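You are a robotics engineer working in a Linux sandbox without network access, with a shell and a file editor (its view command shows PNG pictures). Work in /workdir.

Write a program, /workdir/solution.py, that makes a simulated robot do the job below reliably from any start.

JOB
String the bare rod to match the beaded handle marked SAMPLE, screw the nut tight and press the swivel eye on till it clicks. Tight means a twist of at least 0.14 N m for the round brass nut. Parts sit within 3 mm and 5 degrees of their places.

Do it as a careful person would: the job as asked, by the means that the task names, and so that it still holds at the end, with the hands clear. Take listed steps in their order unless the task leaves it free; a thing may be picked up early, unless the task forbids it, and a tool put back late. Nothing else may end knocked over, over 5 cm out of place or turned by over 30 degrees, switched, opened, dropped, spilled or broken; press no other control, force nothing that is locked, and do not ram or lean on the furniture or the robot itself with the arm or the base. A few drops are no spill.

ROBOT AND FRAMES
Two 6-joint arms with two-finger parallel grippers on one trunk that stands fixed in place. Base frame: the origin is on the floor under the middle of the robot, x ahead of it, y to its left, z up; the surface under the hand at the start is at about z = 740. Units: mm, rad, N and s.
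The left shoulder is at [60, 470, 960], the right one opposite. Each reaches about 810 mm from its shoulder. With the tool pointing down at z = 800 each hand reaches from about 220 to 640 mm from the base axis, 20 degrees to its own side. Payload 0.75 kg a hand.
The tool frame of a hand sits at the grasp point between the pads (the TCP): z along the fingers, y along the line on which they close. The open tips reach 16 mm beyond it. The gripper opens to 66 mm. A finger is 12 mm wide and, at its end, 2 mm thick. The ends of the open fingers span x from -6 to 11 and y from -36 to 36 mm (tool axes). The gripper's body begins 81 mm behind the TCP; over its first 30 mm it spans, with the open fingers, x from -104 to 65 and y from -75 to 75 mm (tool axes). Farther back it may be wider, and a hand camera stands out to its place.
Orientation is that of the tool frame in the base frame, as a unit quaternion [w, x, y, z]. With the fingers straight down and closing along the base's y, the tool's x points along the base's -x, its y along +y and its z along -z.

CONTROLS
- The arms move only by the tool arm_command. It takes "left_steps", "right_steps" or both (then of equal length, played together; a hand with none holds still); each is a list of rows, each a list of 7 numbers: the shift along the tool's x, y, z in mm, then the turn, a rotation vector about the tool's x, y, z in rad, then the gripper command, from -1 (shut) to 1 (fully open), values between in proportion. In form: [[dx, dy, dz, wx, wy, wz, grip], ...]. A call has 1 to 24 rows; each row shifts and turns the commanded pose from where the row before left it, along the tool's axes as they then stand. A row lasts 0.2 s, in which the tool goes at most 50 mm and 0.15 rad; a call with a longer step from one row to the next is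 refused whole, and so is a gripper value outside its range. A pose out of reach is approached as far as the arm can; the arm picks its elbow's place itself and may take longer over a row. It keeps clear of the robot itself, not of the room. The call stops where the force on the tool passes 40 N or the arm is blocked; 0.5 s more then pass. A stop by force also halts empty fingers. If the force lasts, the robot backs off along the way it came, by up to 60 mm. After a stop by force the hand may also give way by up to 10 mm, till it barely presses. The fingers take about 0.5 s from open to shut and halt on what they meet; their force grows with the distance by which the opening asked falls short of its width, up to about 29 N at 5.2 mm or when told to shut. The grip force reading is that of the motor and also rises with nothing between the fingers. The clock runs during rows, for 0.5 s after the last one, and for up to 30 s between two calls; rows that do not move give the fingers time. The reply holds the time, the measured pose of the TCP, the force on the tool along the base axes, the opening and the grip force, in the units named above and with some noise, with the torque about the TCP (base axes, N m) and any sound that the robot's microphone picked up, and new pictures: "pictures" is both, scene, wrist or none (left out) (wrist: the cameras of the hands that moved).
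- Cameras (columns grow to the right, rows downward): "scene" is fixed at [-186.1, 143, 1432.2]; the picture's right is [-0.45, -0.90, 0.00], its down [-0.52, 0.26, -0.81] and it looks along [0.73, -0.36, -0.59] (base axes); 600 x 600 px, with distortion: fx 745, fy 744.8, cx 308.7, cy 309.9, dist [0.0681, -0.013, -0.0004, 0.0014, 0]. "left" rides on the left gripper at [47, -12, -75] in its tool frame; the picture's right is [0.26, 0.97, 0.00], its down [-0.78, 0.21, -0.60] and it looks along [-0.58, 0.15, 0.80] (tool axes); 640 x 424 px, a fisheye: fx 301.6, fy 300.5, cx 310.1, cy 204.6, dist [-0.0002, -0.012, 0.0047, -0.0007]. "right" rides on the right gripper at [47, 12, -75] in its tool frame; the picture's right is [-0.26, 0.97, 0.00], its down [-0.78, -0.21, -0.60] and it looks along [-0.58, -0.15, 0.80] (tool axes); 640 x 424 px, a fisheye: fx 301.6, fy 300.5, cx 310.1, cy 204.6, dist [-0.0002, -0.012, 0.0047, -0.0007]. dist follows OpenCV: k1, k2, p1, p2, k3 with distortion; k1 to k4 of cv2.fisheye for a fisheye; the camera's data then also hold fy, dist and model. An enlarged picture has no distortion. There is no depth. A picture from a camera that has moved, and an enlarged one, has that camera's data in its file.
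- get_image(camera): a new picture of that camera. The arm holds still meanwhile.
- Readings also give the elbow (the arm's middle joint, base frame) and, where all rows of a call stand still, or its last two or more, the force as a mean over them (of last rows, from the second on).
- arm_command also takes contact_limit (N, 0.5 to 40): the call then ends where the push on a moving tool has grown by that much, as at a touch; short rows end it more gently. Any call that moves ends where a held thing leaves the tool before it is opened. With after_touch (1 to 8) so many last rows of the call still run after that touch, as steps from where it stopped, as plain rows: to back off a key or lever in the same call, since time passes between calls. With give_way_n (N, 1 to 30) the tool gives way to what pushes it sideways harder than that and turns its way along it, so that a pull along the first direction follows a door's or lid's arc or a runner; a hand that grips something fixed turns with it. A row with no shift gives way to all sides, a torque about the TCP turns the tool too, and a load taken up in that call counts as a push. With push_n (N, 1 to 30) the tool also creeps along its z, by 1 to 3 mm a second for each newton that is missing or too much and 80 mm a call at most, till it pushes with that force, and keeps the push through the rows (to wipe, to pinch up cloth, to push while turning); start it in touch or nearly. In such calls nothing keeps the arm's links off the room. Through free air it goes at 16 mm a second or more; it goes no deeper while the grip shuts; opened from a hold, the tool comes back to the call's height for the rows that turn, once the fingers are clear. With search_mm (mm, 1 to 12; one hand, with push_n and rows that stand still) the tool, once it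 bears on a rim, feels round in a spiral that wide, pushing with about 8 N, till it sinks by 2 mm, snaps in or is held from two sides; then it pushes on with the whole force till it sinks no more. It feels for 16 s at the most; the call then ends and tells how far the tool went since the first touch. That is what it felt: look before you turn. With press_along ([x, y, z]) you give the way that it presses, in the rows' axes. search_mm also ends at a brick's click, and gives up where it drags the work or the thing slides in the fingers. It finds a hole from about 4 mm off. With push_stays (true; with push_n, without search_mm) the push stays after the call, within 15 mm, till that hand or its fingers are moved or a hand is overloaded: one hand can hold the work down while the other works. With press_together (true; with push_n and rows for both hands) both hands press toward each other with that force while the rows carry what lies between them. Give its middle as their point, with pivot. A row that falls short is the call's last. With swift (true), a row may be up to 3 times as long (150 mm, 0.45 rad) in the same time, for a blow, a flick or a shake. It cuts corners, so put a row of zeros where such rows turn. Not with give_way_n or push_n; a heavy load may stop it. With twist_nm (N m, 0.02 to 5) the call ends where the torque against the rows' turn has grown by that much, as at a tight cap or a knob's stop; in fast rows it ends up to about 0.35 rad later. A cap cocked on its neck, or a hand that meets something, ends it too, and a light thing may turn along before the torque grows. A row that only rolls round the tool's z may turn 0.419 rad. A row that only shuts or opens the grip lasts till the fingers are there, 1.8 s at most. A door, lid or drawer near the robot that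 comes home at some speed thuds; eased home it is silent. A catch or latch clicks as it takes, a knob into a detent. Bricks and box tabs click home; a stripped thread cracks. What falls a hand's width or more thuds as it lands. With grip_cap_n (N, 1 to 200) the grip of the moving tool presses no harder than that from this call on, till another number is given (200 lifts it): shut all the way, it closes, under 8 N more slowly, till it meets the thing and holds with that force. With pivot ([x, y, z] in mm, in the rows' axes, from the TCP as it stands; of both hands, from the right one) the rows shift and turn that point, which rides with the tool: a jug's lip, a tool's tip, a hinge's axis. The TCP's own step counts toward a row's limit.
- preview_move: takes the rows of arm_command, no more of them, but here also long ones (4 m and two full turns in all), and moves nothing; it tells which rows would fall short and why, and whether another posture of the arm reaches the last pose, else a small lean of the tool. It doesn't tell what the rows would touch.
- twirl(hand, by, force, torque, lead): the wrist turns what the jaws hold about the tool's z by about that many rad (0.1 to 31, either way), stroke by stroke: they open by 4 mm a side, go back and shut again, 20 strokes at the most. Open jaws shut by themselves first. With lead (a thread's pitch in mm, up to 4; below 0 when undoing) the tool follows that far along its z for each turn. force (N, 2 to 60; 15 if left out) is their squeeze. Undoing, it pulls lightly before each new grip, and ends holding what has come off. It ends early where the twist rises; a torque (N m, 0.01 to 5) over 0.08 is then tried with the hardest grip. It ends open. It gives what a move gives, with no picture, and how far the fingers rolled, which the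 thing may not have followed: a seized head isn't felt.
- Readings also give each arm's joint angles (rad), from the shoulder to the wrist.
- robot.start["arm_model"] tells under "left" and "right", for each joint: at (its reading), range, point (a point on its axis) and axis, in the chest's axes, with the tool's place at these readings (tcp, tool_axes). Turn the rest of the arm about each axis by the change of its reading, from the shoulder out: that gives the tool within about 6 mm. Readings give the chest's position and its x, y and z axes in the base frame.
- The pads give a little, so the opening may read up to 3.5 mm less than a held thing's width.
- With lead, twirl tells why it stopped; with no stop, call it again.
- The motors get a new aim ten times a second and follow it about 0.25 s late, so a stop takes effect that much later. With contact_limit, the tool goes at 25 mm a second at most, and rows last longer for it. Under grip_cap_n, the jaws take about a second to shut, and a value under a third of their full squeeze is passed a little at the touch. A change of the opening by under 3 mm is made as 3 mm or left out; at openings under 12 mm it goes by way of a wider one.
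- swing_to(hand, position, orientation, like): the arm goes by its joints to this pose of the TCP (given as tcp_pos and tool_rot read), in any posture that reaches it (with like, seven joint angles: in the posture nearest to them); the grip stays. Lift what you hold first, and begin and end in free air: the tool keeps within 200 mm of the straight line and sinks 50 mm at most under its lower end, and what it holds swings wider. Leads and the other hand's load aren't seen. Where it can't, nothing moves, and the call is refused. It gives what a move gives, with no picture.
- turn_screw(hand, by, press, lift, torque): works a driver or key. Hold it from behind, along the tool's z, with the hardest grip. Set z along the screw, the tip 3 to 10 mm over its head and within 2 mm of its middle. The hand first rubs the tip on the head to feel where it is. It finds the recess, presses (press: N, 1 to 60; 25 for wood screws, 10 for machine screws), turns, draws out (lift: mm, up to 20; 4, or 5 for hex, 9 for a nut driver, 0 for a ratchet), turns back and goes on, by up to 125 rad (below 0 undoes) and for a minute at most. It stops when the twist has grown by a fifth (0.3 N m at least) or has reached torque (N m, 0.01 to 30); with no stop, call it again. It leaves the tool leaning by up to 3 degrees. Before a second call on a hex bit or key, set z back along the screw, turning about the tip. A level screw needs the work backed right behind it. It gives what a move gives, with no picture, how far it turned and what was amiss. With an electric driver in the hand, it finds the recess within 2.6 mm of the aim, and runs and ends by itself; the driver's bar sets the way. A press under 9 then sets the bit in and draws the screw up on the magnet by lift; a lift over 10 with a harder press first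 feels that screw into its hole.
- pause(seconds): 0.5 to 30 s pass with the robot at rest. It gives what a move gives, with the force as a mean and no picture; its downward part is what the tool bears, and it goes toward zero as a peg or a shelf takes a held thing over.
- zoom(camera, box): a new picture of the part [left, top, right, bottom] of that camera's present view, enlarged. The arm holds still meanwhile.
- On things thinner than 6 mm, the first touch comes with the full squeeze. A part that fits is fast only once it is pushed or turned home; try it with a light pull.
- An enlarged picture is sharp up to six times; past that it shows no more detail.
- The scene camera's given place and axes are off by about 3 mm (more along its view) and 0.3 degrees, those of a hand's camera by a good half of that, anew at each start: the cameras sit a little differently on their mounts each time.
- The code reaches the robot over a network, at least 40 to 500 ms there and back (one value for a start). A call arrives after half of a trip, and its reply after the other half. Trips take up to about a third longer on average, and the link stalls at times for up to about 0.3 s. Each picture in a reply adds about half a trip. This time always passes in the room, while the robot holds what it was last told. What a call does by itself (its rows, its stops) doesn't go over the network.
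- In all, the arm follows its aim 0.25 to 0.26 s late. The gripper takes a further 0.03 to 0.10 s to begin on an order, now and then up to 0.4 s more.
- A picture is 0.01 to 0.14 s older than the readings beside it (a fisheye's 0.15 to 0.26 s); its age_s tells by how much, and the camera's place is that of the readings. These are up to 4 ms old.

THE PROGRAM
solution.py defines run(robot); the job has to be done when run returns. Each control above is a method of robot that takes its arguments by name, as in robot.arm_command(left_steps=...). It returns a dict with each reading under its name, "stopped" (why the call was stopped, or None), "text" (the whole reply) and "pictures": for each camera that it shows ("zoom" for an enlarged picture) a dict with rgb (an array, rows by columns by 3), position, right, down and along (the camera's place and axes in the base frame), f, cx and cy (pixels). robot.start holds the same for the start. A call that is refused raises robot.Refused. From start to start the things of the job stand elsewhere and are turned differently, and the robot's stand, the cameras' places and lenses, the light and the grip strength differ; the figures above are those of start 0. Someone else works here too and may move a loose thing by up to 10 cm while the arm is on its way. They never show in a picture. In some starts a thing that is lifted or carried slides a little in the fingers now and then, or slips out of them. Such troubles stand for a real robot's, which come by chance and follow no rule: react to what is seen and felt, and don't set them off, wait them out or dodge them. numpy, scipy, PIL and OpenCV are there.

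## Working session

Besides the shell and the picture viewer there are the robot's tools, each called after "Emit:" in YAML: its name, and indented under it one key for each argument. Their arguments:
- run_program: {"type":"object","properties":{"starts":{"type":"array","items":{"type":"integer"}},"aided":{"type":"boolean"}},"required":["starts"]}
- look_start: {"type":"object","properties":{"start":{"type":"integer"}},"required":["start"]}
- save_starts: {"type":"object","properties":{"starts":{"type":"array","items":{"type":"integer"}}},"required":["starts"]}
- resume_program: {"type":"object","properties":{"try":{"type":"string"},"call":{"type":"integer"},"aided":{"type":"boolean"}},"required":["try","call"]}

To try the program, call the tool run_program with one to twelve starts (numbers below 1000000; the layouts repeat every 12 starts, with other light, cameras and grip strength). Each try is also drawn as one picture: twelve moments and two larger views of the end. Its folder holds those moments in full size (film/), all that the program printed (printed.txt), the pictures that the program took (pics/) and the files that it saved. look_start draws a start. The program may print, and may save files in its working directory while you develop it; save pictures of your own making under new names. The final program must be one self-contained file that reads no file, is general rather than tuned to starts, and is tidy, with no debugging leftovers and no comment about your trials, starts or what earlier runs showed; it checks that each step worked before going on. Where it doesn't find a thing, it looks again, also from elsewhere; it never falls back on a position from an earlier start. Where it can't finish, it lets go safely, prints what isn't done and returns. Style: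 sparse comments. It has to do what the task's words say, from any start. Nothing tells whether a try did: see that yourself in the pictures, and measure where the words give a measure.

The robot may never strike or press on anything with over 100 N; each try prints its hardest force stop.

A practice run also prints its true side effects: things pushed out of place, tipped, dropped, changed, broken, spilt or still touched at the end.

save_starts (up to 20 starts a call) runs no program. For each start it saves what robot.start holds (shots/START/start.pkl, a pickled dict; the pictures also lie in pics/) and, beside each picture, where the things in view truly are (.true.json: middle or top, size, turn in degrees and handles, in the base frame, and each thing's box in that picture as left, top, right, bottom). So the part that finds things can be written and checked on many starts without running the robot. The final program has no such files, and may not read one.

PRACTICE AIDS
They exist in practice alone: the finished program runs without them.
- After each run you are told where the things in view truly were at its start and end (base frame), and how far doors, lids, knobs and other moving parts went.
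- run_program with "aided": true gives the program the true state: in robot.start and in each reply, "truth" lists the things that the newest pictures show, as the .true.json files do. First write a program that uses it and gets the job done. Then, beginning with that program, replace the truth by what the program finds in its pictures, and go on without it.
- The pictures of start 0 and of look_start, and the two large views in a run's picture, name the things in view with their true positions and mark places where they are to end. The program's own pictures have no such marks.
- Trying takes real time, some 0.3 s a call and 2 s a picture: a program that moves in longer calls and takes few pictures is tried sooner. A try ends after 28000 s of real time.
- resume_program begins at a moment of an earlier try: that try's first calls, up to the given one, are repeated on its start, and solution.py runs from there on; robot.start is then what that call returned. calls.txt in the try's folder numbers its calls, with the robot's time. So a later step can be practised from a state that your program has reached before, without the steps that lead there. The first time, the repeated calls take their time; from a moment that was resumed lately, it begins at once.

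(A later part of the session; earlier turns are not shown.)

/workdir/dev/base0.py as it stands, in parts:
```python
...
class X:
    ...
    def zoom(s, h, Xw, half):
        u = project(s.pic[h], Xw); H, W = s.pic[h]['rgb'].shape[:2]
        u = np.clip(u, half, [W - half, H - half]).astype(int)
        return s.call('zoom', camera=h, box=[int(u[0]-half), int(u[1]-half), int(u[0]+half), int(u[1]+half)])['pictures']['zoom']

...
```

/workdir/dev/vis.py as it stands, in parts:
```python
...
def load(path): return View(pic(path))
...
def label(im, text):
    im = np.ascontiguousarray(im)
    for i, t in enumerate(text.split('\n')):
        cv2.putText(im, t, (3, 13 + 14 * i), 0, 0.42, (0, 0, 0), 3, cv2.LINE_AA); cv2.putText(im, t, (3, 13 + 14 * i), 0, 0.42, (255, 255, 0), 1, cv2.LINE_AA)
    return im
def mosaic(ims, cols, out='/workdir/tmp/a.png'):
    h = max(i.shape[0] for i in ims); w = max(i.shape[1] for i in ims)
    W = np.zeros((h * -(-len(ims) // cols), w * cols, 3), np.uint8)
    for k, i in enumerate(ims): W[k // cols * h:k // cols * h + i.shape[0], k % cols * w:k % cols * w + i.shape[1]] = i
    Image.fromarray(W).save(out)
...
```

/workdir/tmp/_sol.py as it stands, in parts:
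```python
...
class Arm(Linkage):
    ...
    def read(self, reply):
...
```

```bash
cd /workdir && for d in runs/041_start9? runs/041_start10?; do echo "$d $(awk '{print $4}' $d/calls.txt | sort | uniq -c | tr -s ' ' | tr '\n' ' ') pics $(ls $d/pics | wc -l)"; done; ls runs/041_start100/pics | head -8; cat tmp/t64.py
```

```text
runs/041_start96  369 arm_command  2 pause  5 swing_to  123 zoom  pics 252
runs/041_start97  443 arm_command  2 pause  5 swing_to  137 zoom  pics 280
runs/041_start98  405 arm_command  3 pause  5 swing_to  160 zoom  pics 326
runs/041_start99  421 arm_command  2 pause  5 swing_to  132 zoom  pics 270
runs/041_start100  477 arm_command  2 pause  5 swing_to  171 zoom  pics 348
runs/041_start101  377 arm_command  3 pause  5 swing_to  124 zoom  pics 254
runs/041_start102  423 arm_command  1 pause  5 swing_to  132 zoom  pics 270
runs/041_start103  392 arm_command  1 pause  5 swing_to  122 zoom  pics 250
runs/041_start104  461 arm_command  5 pause  6 swing_to  165 zoom  pics 336
runs/041_start105  395 arm_command  1 pause  5 swing_to  149 zoom  pics 304
runs/041_start106  387 arm_command  1 pause  5 swing_to  130 zoom  pics 266
runs/041_start107  365 arm_command  2 pause  5 swing_to  131 zoom  pics 268
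000_left.json
000_left.png
000_right.json
000_right.png
000_scene.json
000_scene.png
008_zoom.json
008_zoom.png
exec(open('dev/vis.py').read())
d=sys.argv[4]
fs=sorted(glob.glob(d+'/pics/*zoom.png'),key=lambda f:int(os.path.basename(f).split('_')[0]))
num=lambda f:int(os.path.basename(f).split('_')[0])
lo,hi=int(sys.argv[1]),int(sys.argv[2]); zmax=float(sys.argv[3])
ims=[]
for f in fs:
    if lo<=num(f)<=hi:
        j=json.load(open(f[:-4]+'.json'))
        if j['position'][2]<zmax:
            ims.append(label(cv2.resize(np.asarray(Image.open(f).convert('RGB')),(200,200),interpolation=cv2.INTER_AREA),f"{num(f)} {np.round(j['position']).astype(int).tolist()}"))
print(len(ims)); mosaic(ims[:48],8)
```

```bash
cd /workdir && sed -n '1686,1990p' solution.py
```

```text
    def pick(self, wanted):
        """Picks a part up with the main hand or, where that reaches it badly, with the other."""
        part = self.choose(wanted)
        self.park(self.helper)
        arm, grasp = self.main, self.grasp_for(self.main, part, wanted.up)
        if not grasp or grasp.cost > 3:
            self.park(self.main)
            other = self.grasp_for(self.helper, part, wanted.up)
            if other and (not grasp or other.cost + 3 < grasp.cost):
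                arm, grasp = self.helper, other
        if not grasp:
            part.failed.append((None, None))
            self.lost = part.pose.p
            raise Setback(f"the {part} can't be reached")
        if not arm.sightings:
            self.sight_stand(arm, Mark(self.rod, 1.5))
        self.take(arm, part, wanted.up, grasp)

    def fetch(self, wanted):
        """Gets a part into the main hand, held so that it can go onto the rod; returns the plan for that."""
        for _ in range(5):
            if not (self.main.load or self.helper.load):
                self.pick(wanted)
            if self.main.load and self.main.load.score > HELD and (plan := self.plan_mount()):
                return plan
            self.put_down(self.main if self.main.load else self.helper)
        raise Setback(f"no good hold of the {wanted} was found")

    # -- stringing

    def over_rod(self, yaw, place):
        """The tool's pose that has the load's mouth at a place, given from the rod's tip in the mouth's axes."""
        return Pose(self.tip, about(Z, yaw)) @ Pose(place) @ self.main.load.mouth.inverse()

    def lookout(self, height):
        """A place for over_rod from which the camera sees the tip past the hand, and by how many mm it does."""
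        arm = self.main
        view, mouth = arm.camera.hiding(arm.fingers + arm.burden), arm.tool @ arm.load.mouth
        clear = cv2.distanceTransform(1 - view.hidden, cv2.DIST_L2, 3)

        def freedom(place):
            return sample(clear, view.project(mouth([-place, -place - 12 * UP]))).min() / view.scale(mouth(-place))

        places = [aside * heading(way * np.pi / 4) + height * UP for aside in range(0, 32, 2) for way in range(8)]
        best = max(places, key=lambda place: min(freedom(place), 6.5) - 0.05 * norm(place[:2]))
        return best, freedom(best)

    def plan_mount(self):
        """The best yaw of the hand about the rod, and how far down it the hand can take the load; or None."""
        arm, solid, best = self.main, self.solid(self.main), (np.inf, None)
        places, freedom = zip(self.lookout(22), self.lookout(12))
        from_below = arm.load.form == "cup" and arm.load.mouth.z[Z] > 0.5
        if min(freedom) < 3.3 or len(arm.load.failed) > 2 or abs(arm.load.pose.z[Y]) > 0.15 or from_below:
            return None
        deepest = FREE_RUN.get(arm.load.form, self.tip[Z] - self.stack - 4)
        for yaw in arm.azimuth(self.tip) + np.arange(-12, 12) * np.pi / 12:
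            again = sum(np.cos(yaw - tried) > 0.9 for tried in arm.load.failed)
            for depth in {min(deepest, depth) for depth in (70, 45, 25)}:
                postures = [arm.joints(self.over_rod(yaw, place)) for place in (*places, 22 * UP, -depth * UP)]
                ease = min(arm.ease(postures).min(), 2 * min(q[2] - 0.2 for q in postures))
                if ease > 0.03 and (gap := arm.gaps(postures, arm.opening, solid)[0][:, FINGER_BOXES + 2:].min()) > 8:
                    cost = 2 * shortfall(ease, 0.6) + 5 * shortfall(gap, 25) + 0.05 * norm(postures[0][[3, 5]]) ** 2
                    best = min(best, (cost - depth / 100 + again, (yaw, depth)))
        return best[1]

    def line_up(self, yaw):
        """Brings the load's mouth just over the rod's tip."""
        arm = self.main
        self.tip_mark = Mark(self.tip_mark.p, [3, 3, 1.5])
        for height, spread in ((22, 7), (12, 3)):
            pose = self.over_rod(yaw, self.lookout(height)[0])
            self.go(arm, pose) if height > 20 else arm.line(pose, 6)
            view = arm.look((self.tip + arm.tool(arm.load.pose.p)) / 2, arm.load.shape.extent + 18)
            self.check_load(arm, view)
            if arm.load.score < HELD:
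                raise Setback(f"the {arm.load} is not seen in the hand")
            self.find_tip(view.hiding(arm.burden), spread)
        arm.line(self.over_rod(yaw, 8 * UP), 5, rest=0)
        arm.settle(self.over_rod(yaw, 4 * UP), arm.load.mouth.p, along=2, pace=3)

    def lower(self, yaw, depth):
        """Takes the load down the rod; the soft arm stays behind if the bore has missed the tip or binds."""
        arm, mouth = self.main, self.main.load.mouth.p
        for down in sorted({min(depth, down) for down in (2, 8, 14, depth)}):
            pose = self.over_rod(yaw, -down * UP)
            arm.line(pose, 2.5 if down < 15 else 6, learn=0.2)
            lag = arm.tool(mouth) - pose(mouth)
            if down > 2 and lag[Z] > down - 3 or norm(lag[:2]) > 6:
                raise Setback(f"the {arm.load} did not go onto the rod")

    def spot(self, view, part):
        """Seeks a part near its place on the rod, and updates its pose if it is there."""
        poses = [part.pose.turned(about(Z, a)) for a in np.arange(12 if part.form == "eye" else 1) * np.pi / 12]
        pose, score = max((locate(view, part.shape, pose, 5, 2) for pose in poses), key=lambda seen: seen[1])
        if part.form == "eye":
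            pose = fit(view, part.shape, pose, (2, *CLOSE), 4, 0.1)
            score = support(view, part.shape, pose)
        inside = (silhouette(view, part.shape, pose) > 0) & (view.hidden[::2, ::2] == 0)
        filled = view.mask(part.colour, *GLARE.get(part.colour, ()))[inside].sum() / (inside.sum() + 1)
        if score > 0.48 and filled > 0.25:
            part.pose = pose
            return True

    def on_rod(self, part):
        """Whether a part is seen at its place on the rod, from here or from either side."""
        arm, middle = self.main, part.skin.mean(0)
        views = (self.face(arm, middle, heading(arm.azimuth(middle) + side) - UP, 220, 40) for side in (0.9, -0.9, 0))
        return self.spot(arm.look(middle, 40), part) or any(view and self.spot(view, part) for view in views)

    def string(self, part):
        arm = self.main
        yaw, depth = self.fetch(part)
        away = self.over_rod(yaw, 22 * UP)
        try:
            self.line_up(yaw)
            self.lower(yaw, depth)
        except Setback:
            self.take_stock()
            if arm.load:
                arm.load.failed.append(yaw)
            if arm.load or norm((arm.tool(ENDS) - self.tip)[:2]) > 40:
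                raise
        arm.let_go()
        arm.line(arm.tool @ Pose(-45 * UP) if part.form == "eye" else away, 10)
        foot = self.tip[Z] - FREE_RUN[part.form] if part.form in FREE_RUN else self.stack
        part.pose = Pose([*self.tip[:2], foot - part.shape.foot], FLIP if part.up < 0 else None)
        below, self.stack = self.stack, foot + round(part.shape.height)
        if not self.on_rod(part):
            self.stack, self.lost = below, self.rod
            raise Setback(f"the {part} is not on the rod")

    # -- the nut

    def grip_nut(self, roll, pads):
        arm = self.main
        for _ in range(4):
            arm.take_aim()
            if abs(arm.aim[5] - roll) > 0.2:
                arm.roll(roll)
            pose = arm.upright(self.tip - 16.5 * UP, roll + arm.offset[5], pads)
            if norm(arm.tool(pads) - pose(pads)) > 1.5:
                arm.settle(pose, pads, across=1.0, along=1.3, pace=3)
            arm.set_jaws(0.0)
            if arm.holds(SHAPES["nut"]) and abs((arm.tool(pads) - pose(pads))[Z]) < 2.6:
                return
            arm.set_jaws(34.0)
        raise Setback("the fingers missed the nut")

    def stroke(self, twist, slow=True):
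        """Grips the nut and turns it; returns whether the given twist (N m) was reached."""
        arm = self.main
        sweep, pace, pads = (0.45, 0.04, (3, 0, 16)) if slow else (2.65, 0.4, (1.2, 0, 16))
        self.grip_nut(-sweep, pads)
        stopped = arm.roll(sweep, pace, twist_nm=twist)
        reached = stopped and "torque" in stopped and arm.holds(SHAPES["nut"])
        arm.set_jaws(34.0)
        return reached

    def find_nut(self, nut):
        """Looks at the nut from just above the rod; returns how far it has yet to go down."""
        arm = self.main
        self.go(arm, arm.upright(self.tip + 14 * UP, 0))
        if not self.spot(arm.look(nut.pose.p, 30), nut):
            raise Setback("the nut is not seen on the rod")
        self.tip[:2] = nut.pose.p[:2]
        return nut.pose.p[Z] - (self.tip[Z] - 14.5)

    def tighten(self, nut):
        self.main.jaws = 36.0
        self.find_nut(nut)
        self.main.line(self.main.upright(self.tip - 12 * UP, 0, (0, 0, 16)), 5)
        for _ in range(14):
            if self.stroke(0.1, slow=False):
                self.stroke(0.23)
                if any(self.stroke(twist) for twist in (0.2, 0.18, 0.16)):
                    break
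        else:
            raise Setback("the nut does not come tight")
        self.lift_clear(self.main)
        nut.pose.p[Z] = self.tip[Z] - 13.5
        if self.find_nut(nut) > 3:
            raise Setback("the nut has not gone down")
        self.stack, self.top = self.tip[Z] - 10, CROWN

    # -- the eye

    def comes_off(self):
        """Pulls lightly at the gripped eye, and sees whether its socket parts from the end cup."""
        arm, tool = self.main, self.main.tool
        cup, socket = tool(FINGER_POINTS + [(8, 2, 29), (8, 2, 0)])
        before = arm.look((cup + socket) / 2, 22)
        arm.settle(tool.shifted(4.5 * UP), across=3, along=1.5, pace=2, tries=3)
        after = arm.look((cup + socket) / 2, 22)
        arm.line(tool.shifted(-2 * UP), 2, learn=0)
        zoomed = max(np.arange(0.97, 1.09, 0.01), key=lambda zoomed: track(before, after, zoomed, cup, (30, 12))[0])
        parted = track(before, after, zoomed, cup, (30, 12))[1] - track(before, after, zoomed, socket, (12, 3))[1]
        return norm(parted) > 0.8

    def push_home(self, eye):
        """Pushes straight down, harder and harder; returns whether a click was heard."""
        arm = self.main
        aim, aside, arm.heard = arm.aim, np.zeros(2), []
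        J = arm.jacobian(arm.q, arm.tool(FINGER_POINTS))
        per_newton = J[:3] / JOINT_STIFFNESS
        per_mm = np.linalg.solve(per_newton[:2] @ J[:2].T, per_newton[:2])
        for force in range(6, 46, 3):
            aside = np.clip(aside + 0.6 * (eye.pose.p - arm.tool(FINGER_POINTS))[:2], -6, 6)
            arm.send([aim - force * per_newton[Z] + aside @ per_mm] * 2)
            clicked = any(word in sound for sound in arm.heard for word in ("click", "snap"))
            if clicked or norm(arm.force) > 33:
                break
        arm.send(list(np.linspace(arm.aim, aim + aside @ per_mm / 2, 5)))
        return clicked

    def press(self, eye):
        """Takes the eye's ring between the fingers and presses on its socket with their ends."""
        arm = self.main
        arm.jaws = 40.0
        for height in (48, 28):
            roll = (arm.azimuth(eye.pose.p) - np.arctan2(*eye.pose.R[1::-1, X]) + np.pi / 2) % np.pi - np.pi / 2
            pose = arm.upright(eye.pose.p + height * UP, roll, FINGER_POINTS)
            self.go(arm, pose) if height > 40 else arm.line(pose, 6)
            if not self.spot(arm.look(eye.skin.mean(0), 35), eye):
                raise Setback("the eye is not seen on the rod")
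        arm.jaws = 22.0
        poses = [arm.upright(eye.pose.p + 9.7 * UP, left, FINGER_POINTS) for left in np.linspace(roll, 0, 16)]
        arm.settle(poses[0], FINGER_POINTS, pace=4)
        arm.set_jaws(0.0, 6)
        if not 2 < arm.opening < 8:
            raise Setback("the fingers missed the eye's ring")
        if abs(poses[0].R[Z, Y]) > 0.035:
            # A hand that leans across the ring would cock the eye, so the ring is turned into the plane of the lean.
            arm.follow([arm.joints(pose) for pose in poses], learn=0)
        arm.line(arm.tool.shifted(-3.2 * UP), 2, learn=0)
        if not self.push_home(eye) and self.comes_off():
            raise Setback("the eye did not click")
        arm.set_jaws(30.0)
        self.lift_clear(arm)

    # -- setbacks

    def lift_clear(self, arm):
        ends = arm.tool(ENDS)
        at_rod = self.tip is not None and norm((ends - self.tip)[:2]) < 30
        rise = (max(self.tip[Z], self.stack) + 22 if at_rod else BENCH + 50) - ends[Z]
        if rise > 3:
            arm.line(arm.in_reach(arm.tool.shifted(rise * UP)), 6, learn=0)

    def take_stock(self):
        reply = self.robot.pause(seconds=0.5)
        for arm in self.arms:
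            arm.read(reply)
            if arm.load and arm.opening < 4:
                arm.load, self.lost = None, arm.tool.p

    def recover(self):
        """Frees the hands after a setback, and looks where a part has gone missing."""
        self.take_stock()
        for arm in self.arms:
            if not arm.load and arm.jaws == 0:
                arm.let_go()
            self.lift_clear(arm)
        if self.lost is not None:
            self.last_seen, self.lost = self.lost, None
            self.look_down(self.last_seen)

    def attempt(self, step, *details, tries=12):
        reason = None
        for _ in range(tries):
            try:
                if reason:
                    self.recover()
                return step(*details)
            except (Setback, self.robot.Refused, np.linalg.LinAlgError, cv2.error) as trouble:
                reason = trouble
        raise Stuck(reason)

    def leave(self):
        self.lost = None
        self.recover()
        for arm in self.arms:
            if arm.load:
                self.put_down(arm)
        for arm in self.arms:
            self.park(arm)


def run(robot):
    job = Job(robot)
    to_do = ["string the rod", "tighten the nut", "press the eye on"]
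    try:
        job.attempt(job.raise_hands, tries=2)
        beads = [Part(colour, FORMS[colour][0]) for colour in job.attempt(job.survey, tries=3)]
        for part in (Part("brass", "cup", up=1), *beads, Part("brass", "cup", up=-1)):
            job.attempt(job.string, part)
        for part, fasten in ((Part("brass", "nut"), job.tighten), (Part("brass", "eye", up=1), job.press)):
            to_do.pop(0)
            job.attempt(job.string, part)
            job.attempt(fasten, part, tries=7)
    except Stuck as reason:
        print(f"Not done: {', '.join(to_do)} ({reason}).")
    try:
        job.attempt(job.leave, tries=3)
    except Stuck as reason:
        print(f"The hands could not be taken clear ({reason}).")
```

```bash
cd /workdir && OMP_NUM_THREADS=1 python3 - <<'E'
import glob, json, os, numpy as np
for d in sorted(glob.glob('runs/041_start*'), key=lambda s:int(s.split('start')[1])):
    fs=sorted(glob.glob(d+'/pics/*zoom.json'),key=lambda f:int(os.path.basename(f).split('_')[0]))
    seq=''
    scenes=[]
    for f in fs:
        j=json.load(open(f)); n=int(os.path.basename(f).split('_')[0])
        z=j['position'][2]
        if z>1400: scenes.append(n); seq+='S'
        elif z<900: seq+='_'
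        else: seq+='^'
    print(d.split('_')[1], seq)
E
```

```text
start96 SSSSSSSSSSSSSS^^^^^^^^^___^^^^___^^^^___^^^^___^^^^___^^^^___^^^^___^^^____^^^^___^^^^___^^^^___^^^^___^^^^^_^^___^___^^^^^
start97 SSSSSSSSSSSSSSSSSSSS^^^^^^^^____^^^^^_^____^^^____^^^^____^^^____^^^^____^___^^^^___^___^^^____^^^____^^^____^^^^___^^^^___^^^^^^___^^_^^
start98 ^^^^^^^^^^^^^^^^^^^^^^^^^^^^^^^^^^^^____^^^^___^^^^_^_^____^^^^^___^^^^___^^^^^___^^^____^^^^^^^^^^^^^^^^^^^^^^^^^____^^^^___^^^____^^^^___^^^____^^^^^____^^_^^
start99 ^^^^^^^^^^^^^^^^^^^^^^^^^____^^^^___^^^____^^^^^___^^^^___^^^^___^^^^___^^^____^_____^^^^___^^^____^^^^___^^^^___^^^^^^^___^___^^^^^
start100 ^^^^^^^^^^^^^^^^^^^^^^^^^^^^^^____^___^^^_^________^^^________^^^^___^^^____^^^^^___^^^^_______^^^^___^^^^_______^^^^____^^^^___^^^^___^^^^^^^^__^^^^^^^^^^^^^^^^^^___^^^^^
start101 SSSSSSSSSSSSSSSSS^^^^^^^^____^^^^^___^^^____^^^^___^^^^^___^^^^___^^^^___^^^____^^^^___^^^^___^^^^___^^^^___^^^^^^___^^^^^^^
start102 SSSSSSSSSSSSSSSSSSSS^^^^^^^^^^_______^^^^___^^^____^^^^___^^^^___^^^^___^^^^_______^^^____^^^____^^^^___^^^^___^^^^___^^^^^^___^^^^^
start103 SSSSSSSSSSSSSS^^^^^^^^____^^^^^___^^^^___^^^^___^^^^___^^^^___^^^^___^^^^___^^^^___^^^____^^^^___^^^^___^^^^^____^___^^^^^
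start104 SSSSSSSSSSSSSSSSSSSS^^^^^^^^^^___^_^___^____^^^^^___^^^____^^^^^___^^^____^^^^___^^^____^^^^^___^___^^^____^^^^___^^^^___^^^^___^^^^^SSSSSSSSSSSSSSSSS^^^^^___^^^^^^^
start105 SSSSSSSSSSSSSSSSSSSS^^^^^^^^^____^___^^^^___^^^^___^^^^___^^^^___^^^____^^^^____^^^^___^^^^^^^__^^^^^^^^^^^^^^^___^^^____^^^^___^^^^___^^^^^^___^^^^^
start106 SSSSSSSSSSSSSSS^^^^^^^^^___^^^____^^^^^___^^^^^___^___^^^^___^^^____^^^^^___^^^^^___^^^^___^^^____^^^^___^^^^___^^^^^____^___^^^^^
start107 SSSSSSSSSSSSSSSSSSS^^^^^^^^____^^^^___^^^^___^^^^___^^^^___^^^^___^^^^___^^^^___^^^^___^^^____^^^^___^^^^_^^^^^^_____^^^^^^___^^_^^
```

```bash
cd /workdir && cat > tmp/t70.py <<'E'
exec(open('dev/vis.py').read())
d=sys.argv[1]; lo,hi=int(sys.argv[2]),int(sys.argv[3]); out=sys.argv[4]
num=lambda f:int(os.path.basename(f).split('_')[0])
fs=sorted(glob.glob(d+'/pics/*zoom.png'),key=num)
ims=[]
for i,f in enumerate(fs):
    if lo<=i<=hi:
        j=json.load(open(f[:-4]+'.json'))
        ims.append(label(cv2.resize(np.asarray(Image.open(f).convert('RGB')),(170,170),interpolation=cv2.INTER_AREA),f"{i} {np.round(j['position']).astype(int).tolist()}"))
mosaic(ims,10); os.rename('tmp/a.png',out)
E
export OMP_NUM_THREADS=1
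python3 tmp/t70.py runs/041_start98 44 123 tmp/m98.png; python3 tmp/t70.py runs/041_start100 30 109 tmp/m100.png; python3 tmp/t70.py runs/041_start105 84 123 tmp/m105.png; ls -la tmp/m98.png tmp/m100.png tmp/m105.png
```

```text
-rw-r--r-- 1 agent agent 2460736 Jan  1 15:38 tmp/m100.png
-rw-r--r-- 1 agent agent 1593654 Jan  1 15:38 tmp/m105.png
-rw-r--r-- 1 agent agent 3122526 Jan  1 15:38 tmp/m98.png
```

View /workdir/tmp/m98.png

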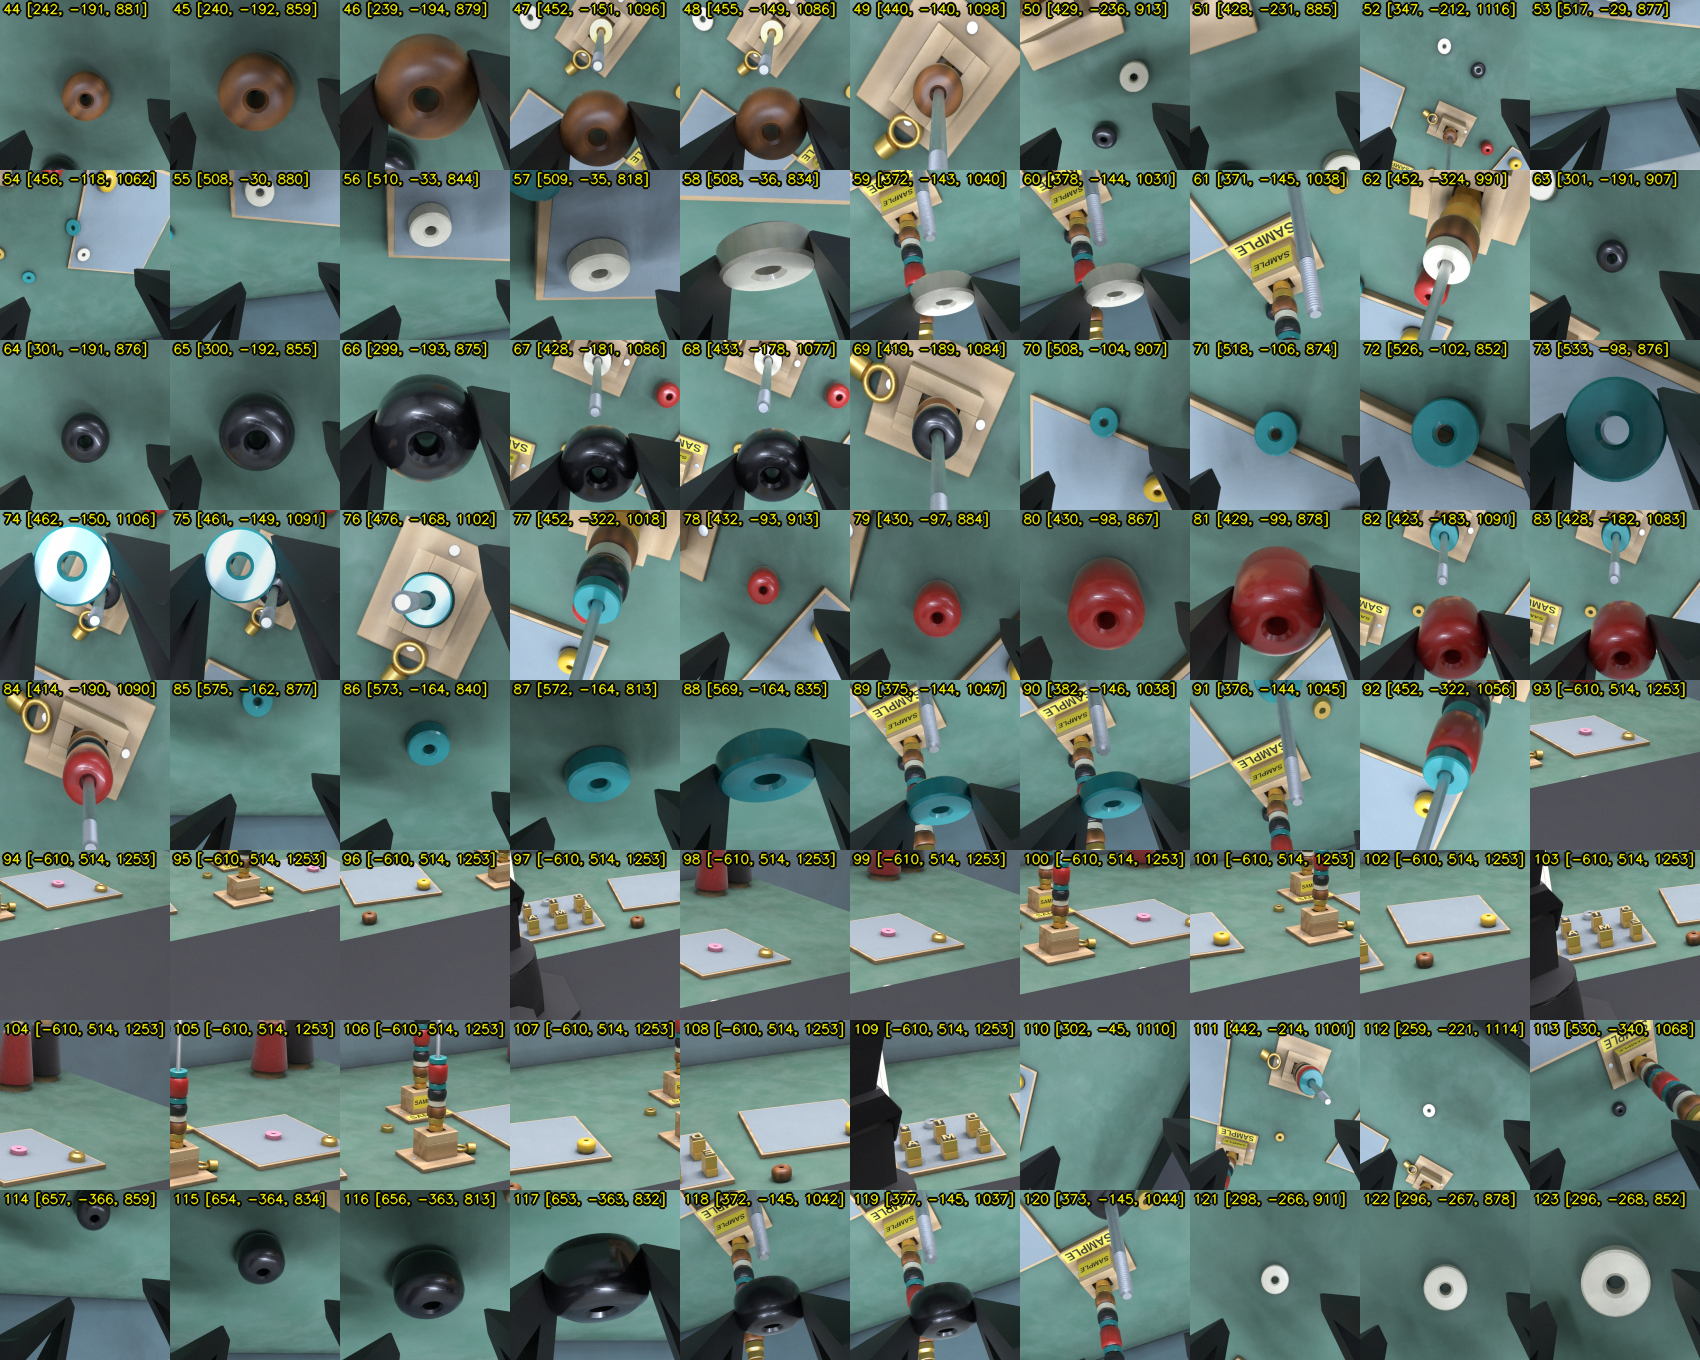

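View /workdir/tmp/m100.png

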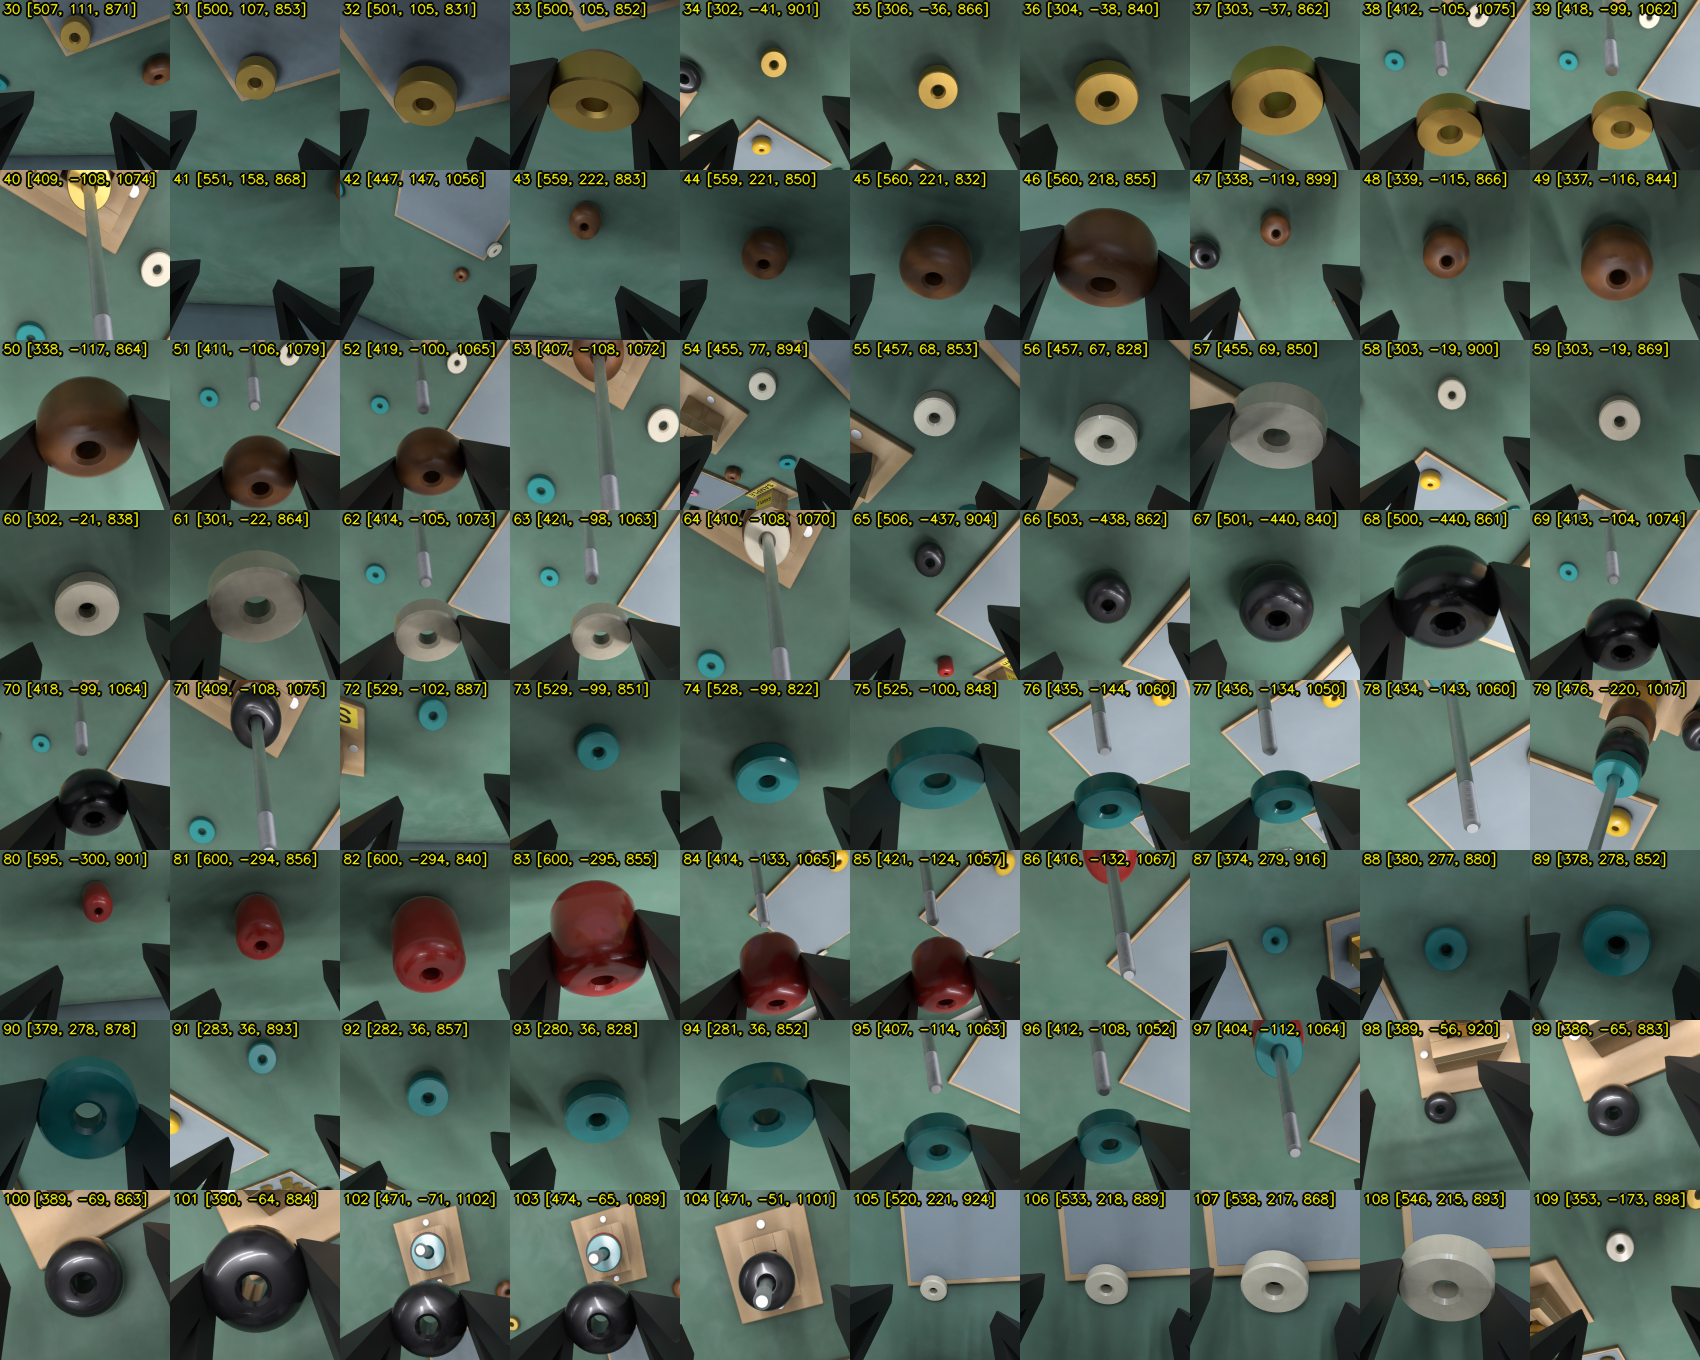

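```bash
cd /workdir && cat > tmp/t71.py <<'E'
exec(open('dev/vis.py').read())
out=sys.argv[1]
num=lambda f:int(os.path.basename(f).split('_')[0])
ims=[]
for spec in sys.argv[2:]:
    s,lo,hi=map(int,spec.split(':'))
    fs=sorted(glob.glob(f'runs/041_start{s}/pics/*zoom.png'),key=num)
    for i,f in enumerate(fs):
        if lo<=i<=hi:
            j=json.load(open(f[:-4]+'.json'))
            ims.append(label(cv2.resize(np.asarray(Image.open(f).convert('RGB')),(150,150),interpolation=cv2.INTER_AREA),f"{s}/{i} {int(j['position'][0])},{int(j['position'][1])}"))
print(len(ims)); mosaic(ims,12); os.rename('tmp/a.png',out)
E
export OMP_NUM_THREADS=1
python3 tmp/t71.py tmp/mA.png 97:28:39 97:62:85 99:72:85 104:28:49 104:88:103 105:27:38 105:90:97
python3 tmp/t71.py tmp/mB.png 96:102:122 103:104:121 106:48:59 106:112:129 107:100:130 97:124:136
```

```text
108
113
```

View /workdir/tmp/mA.png

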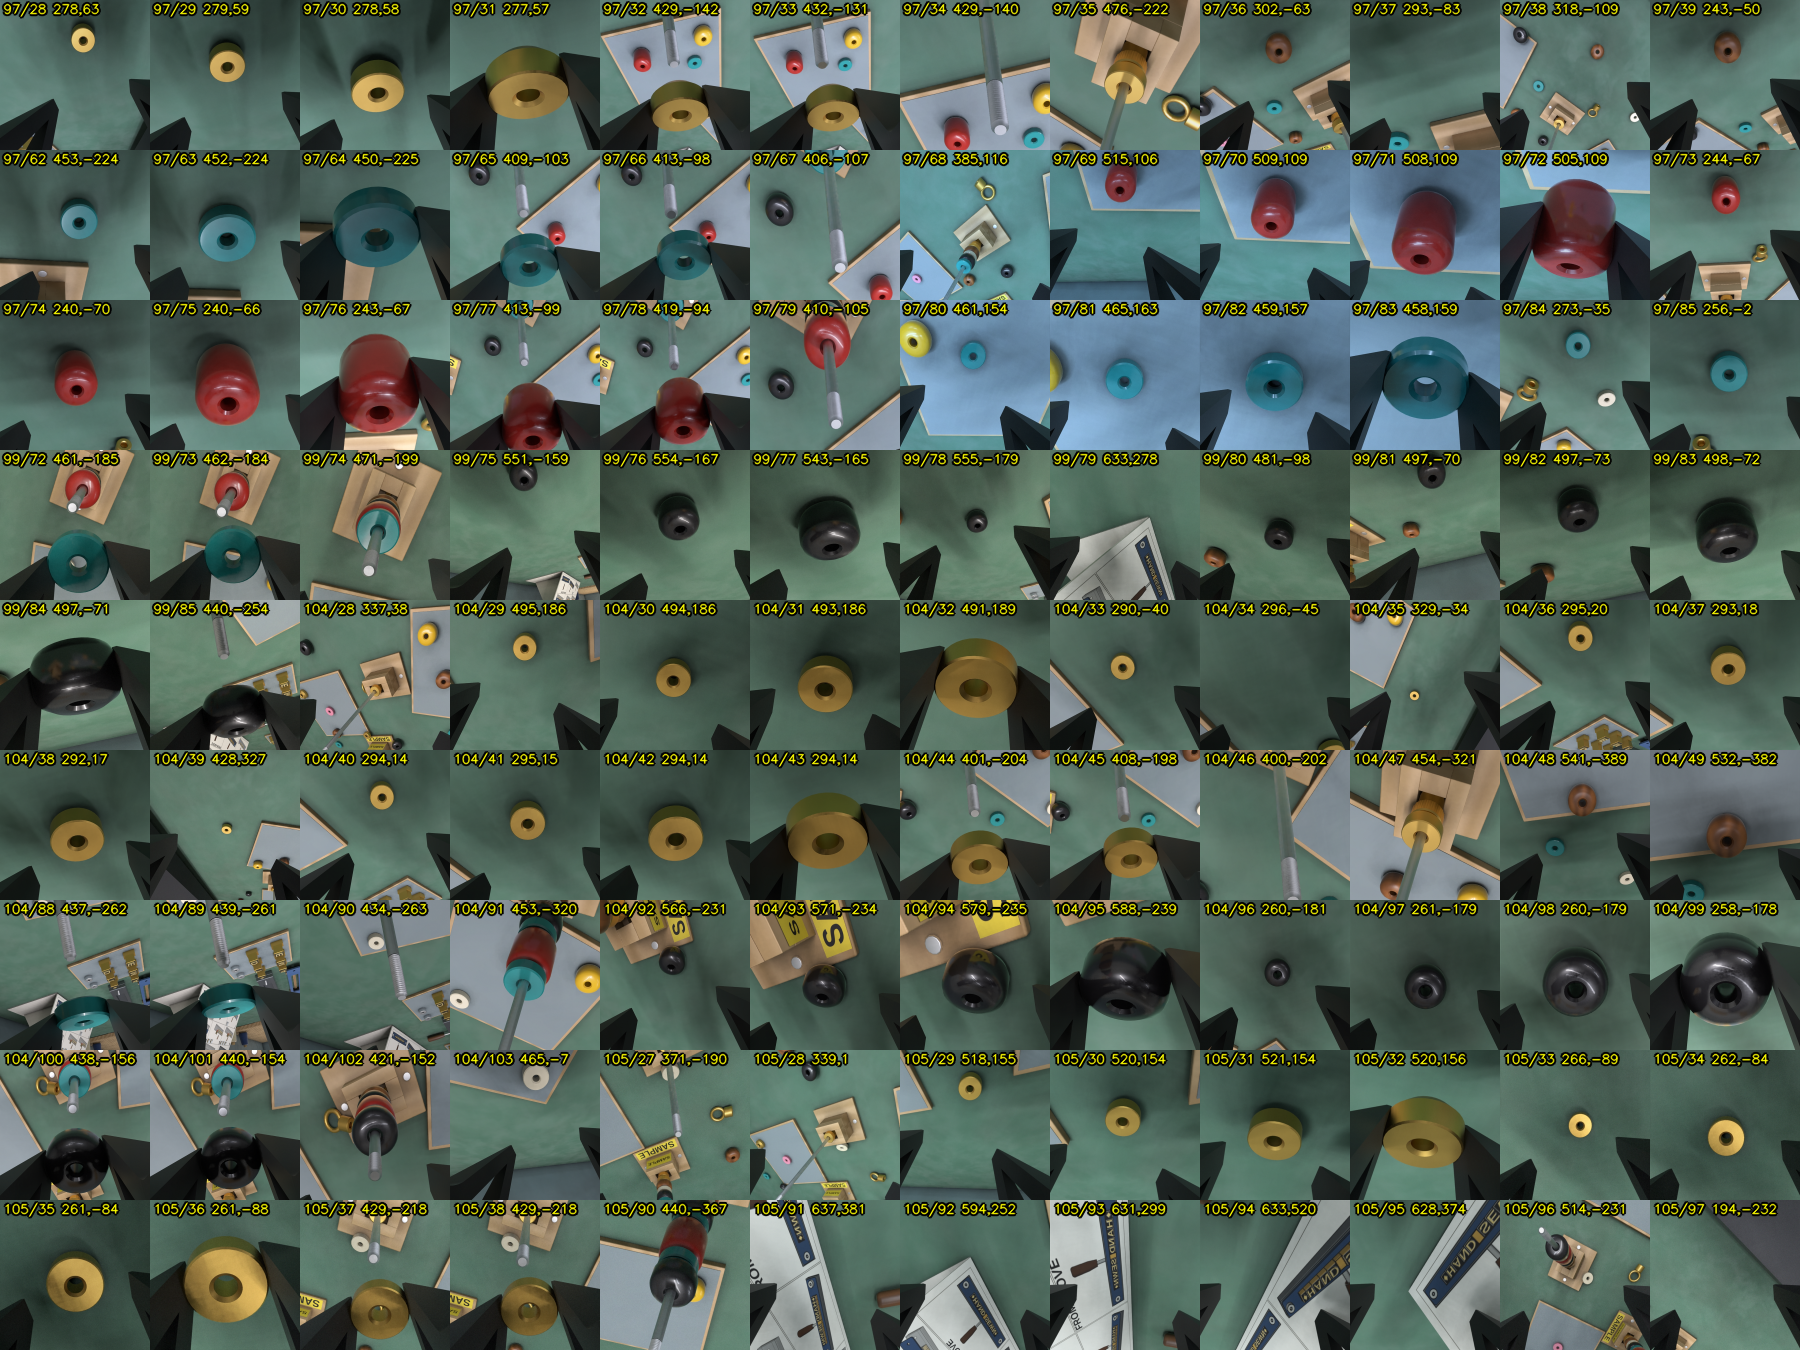

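View /workdir/tmp/mB.png

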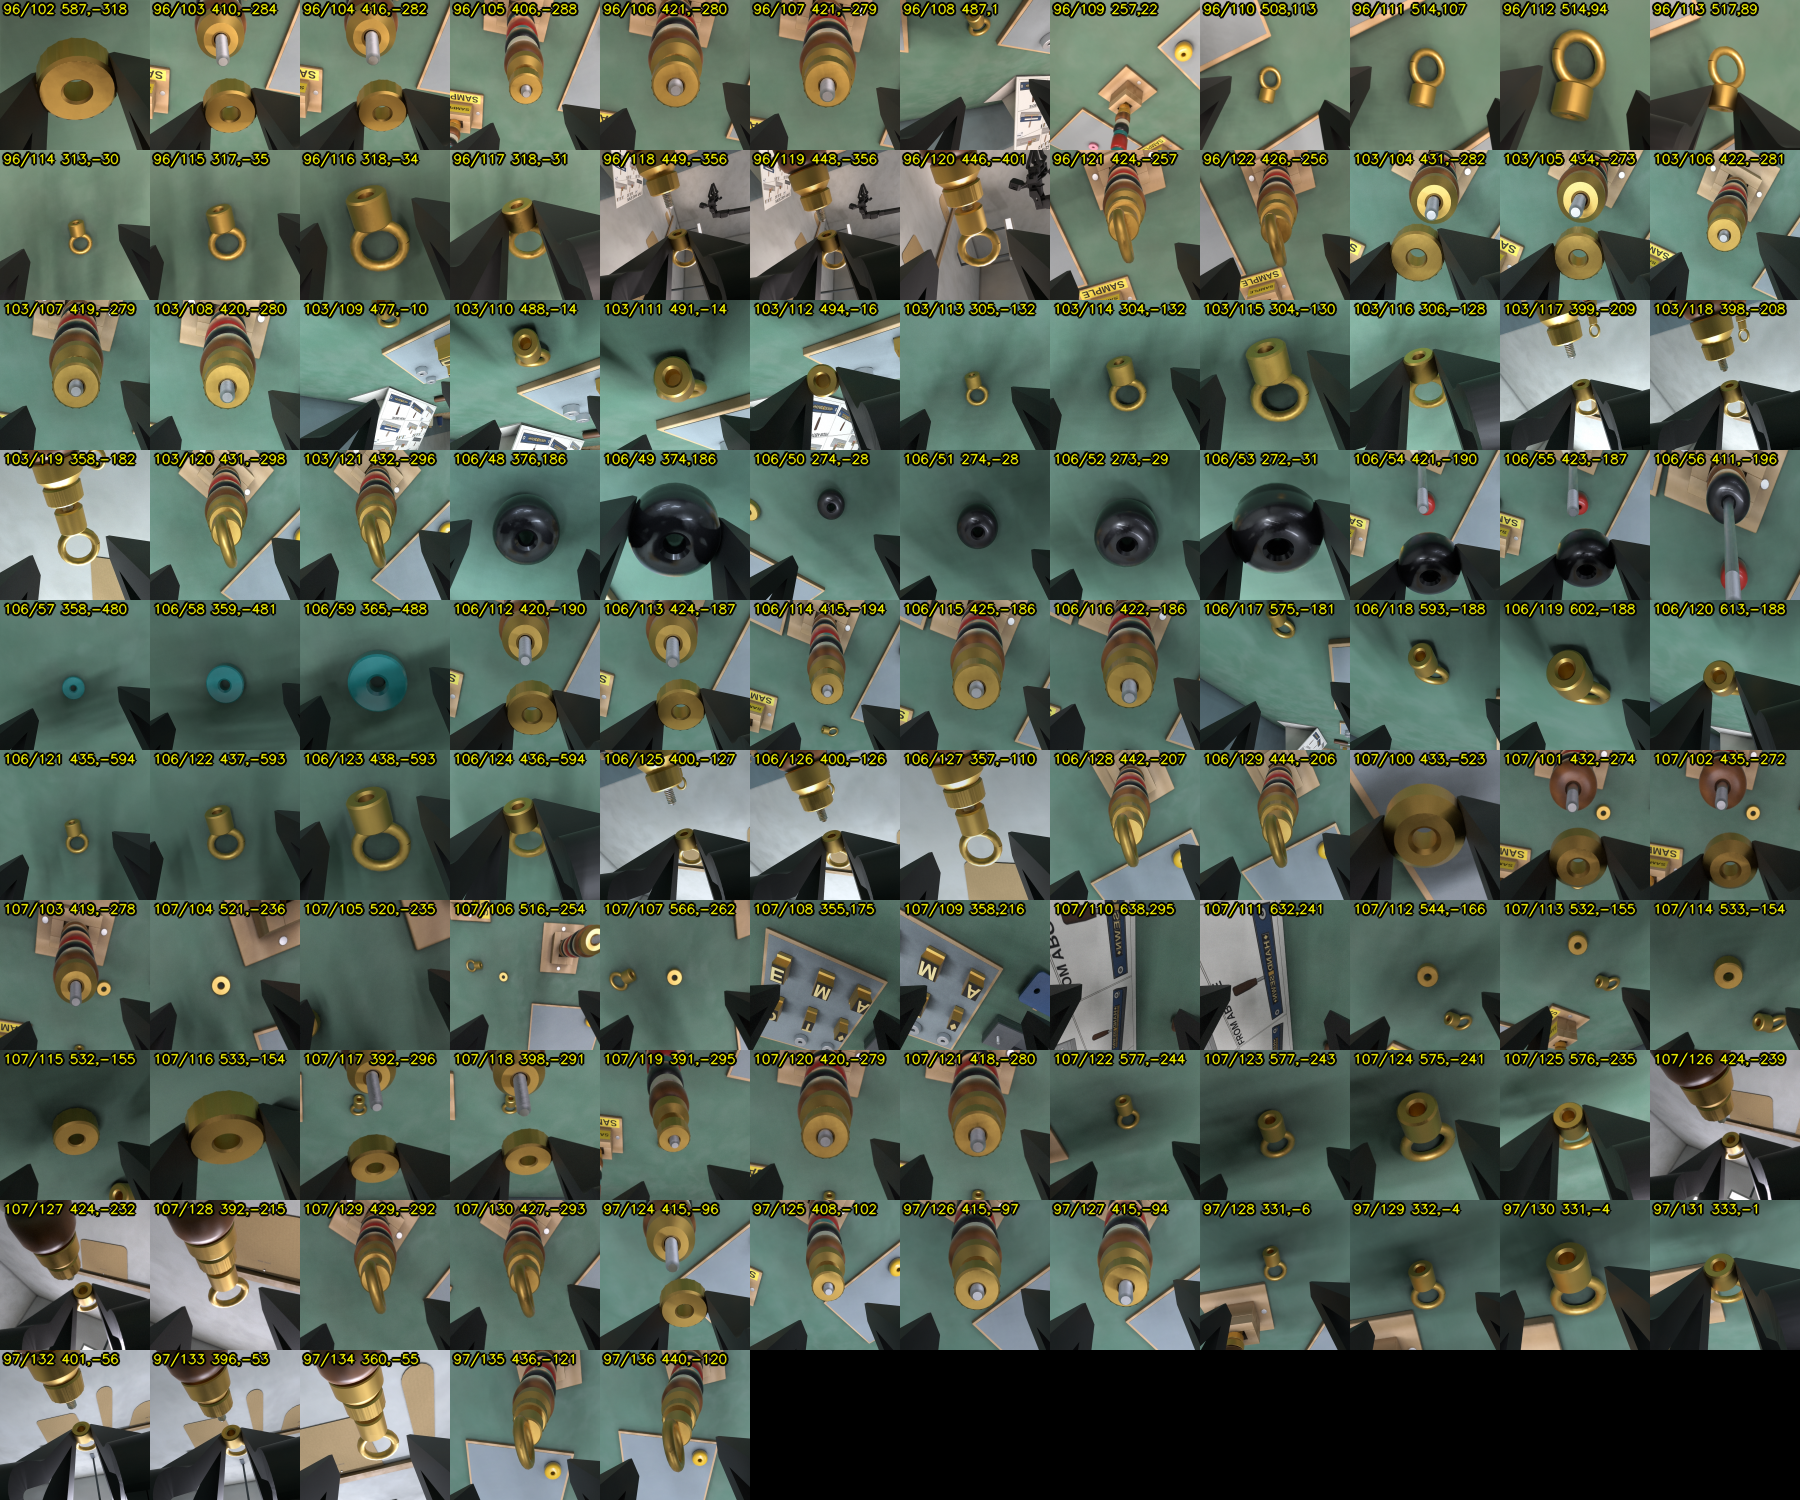

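```bash
cd /workdir && for d in runs/041_start*; do cmp -s solution.py $d/solution.py && echo -n "same " || echo -n "DIFF "; done; echo; cat runs/041_start*/printed.txt | wc -c; python3 -m py_compile solution.py && echo compiles; grep -n "^import\|^from" solution.py
```

```text
same same same same same same same same same same same same 
0
compiles
2:from functools import cached_property
3:from itertools import islice, product
5:import cv2
6:import numpy as np
7:from scipy.spatial import cKDTree
8:from scipy.spatial.transform import Rotation
```

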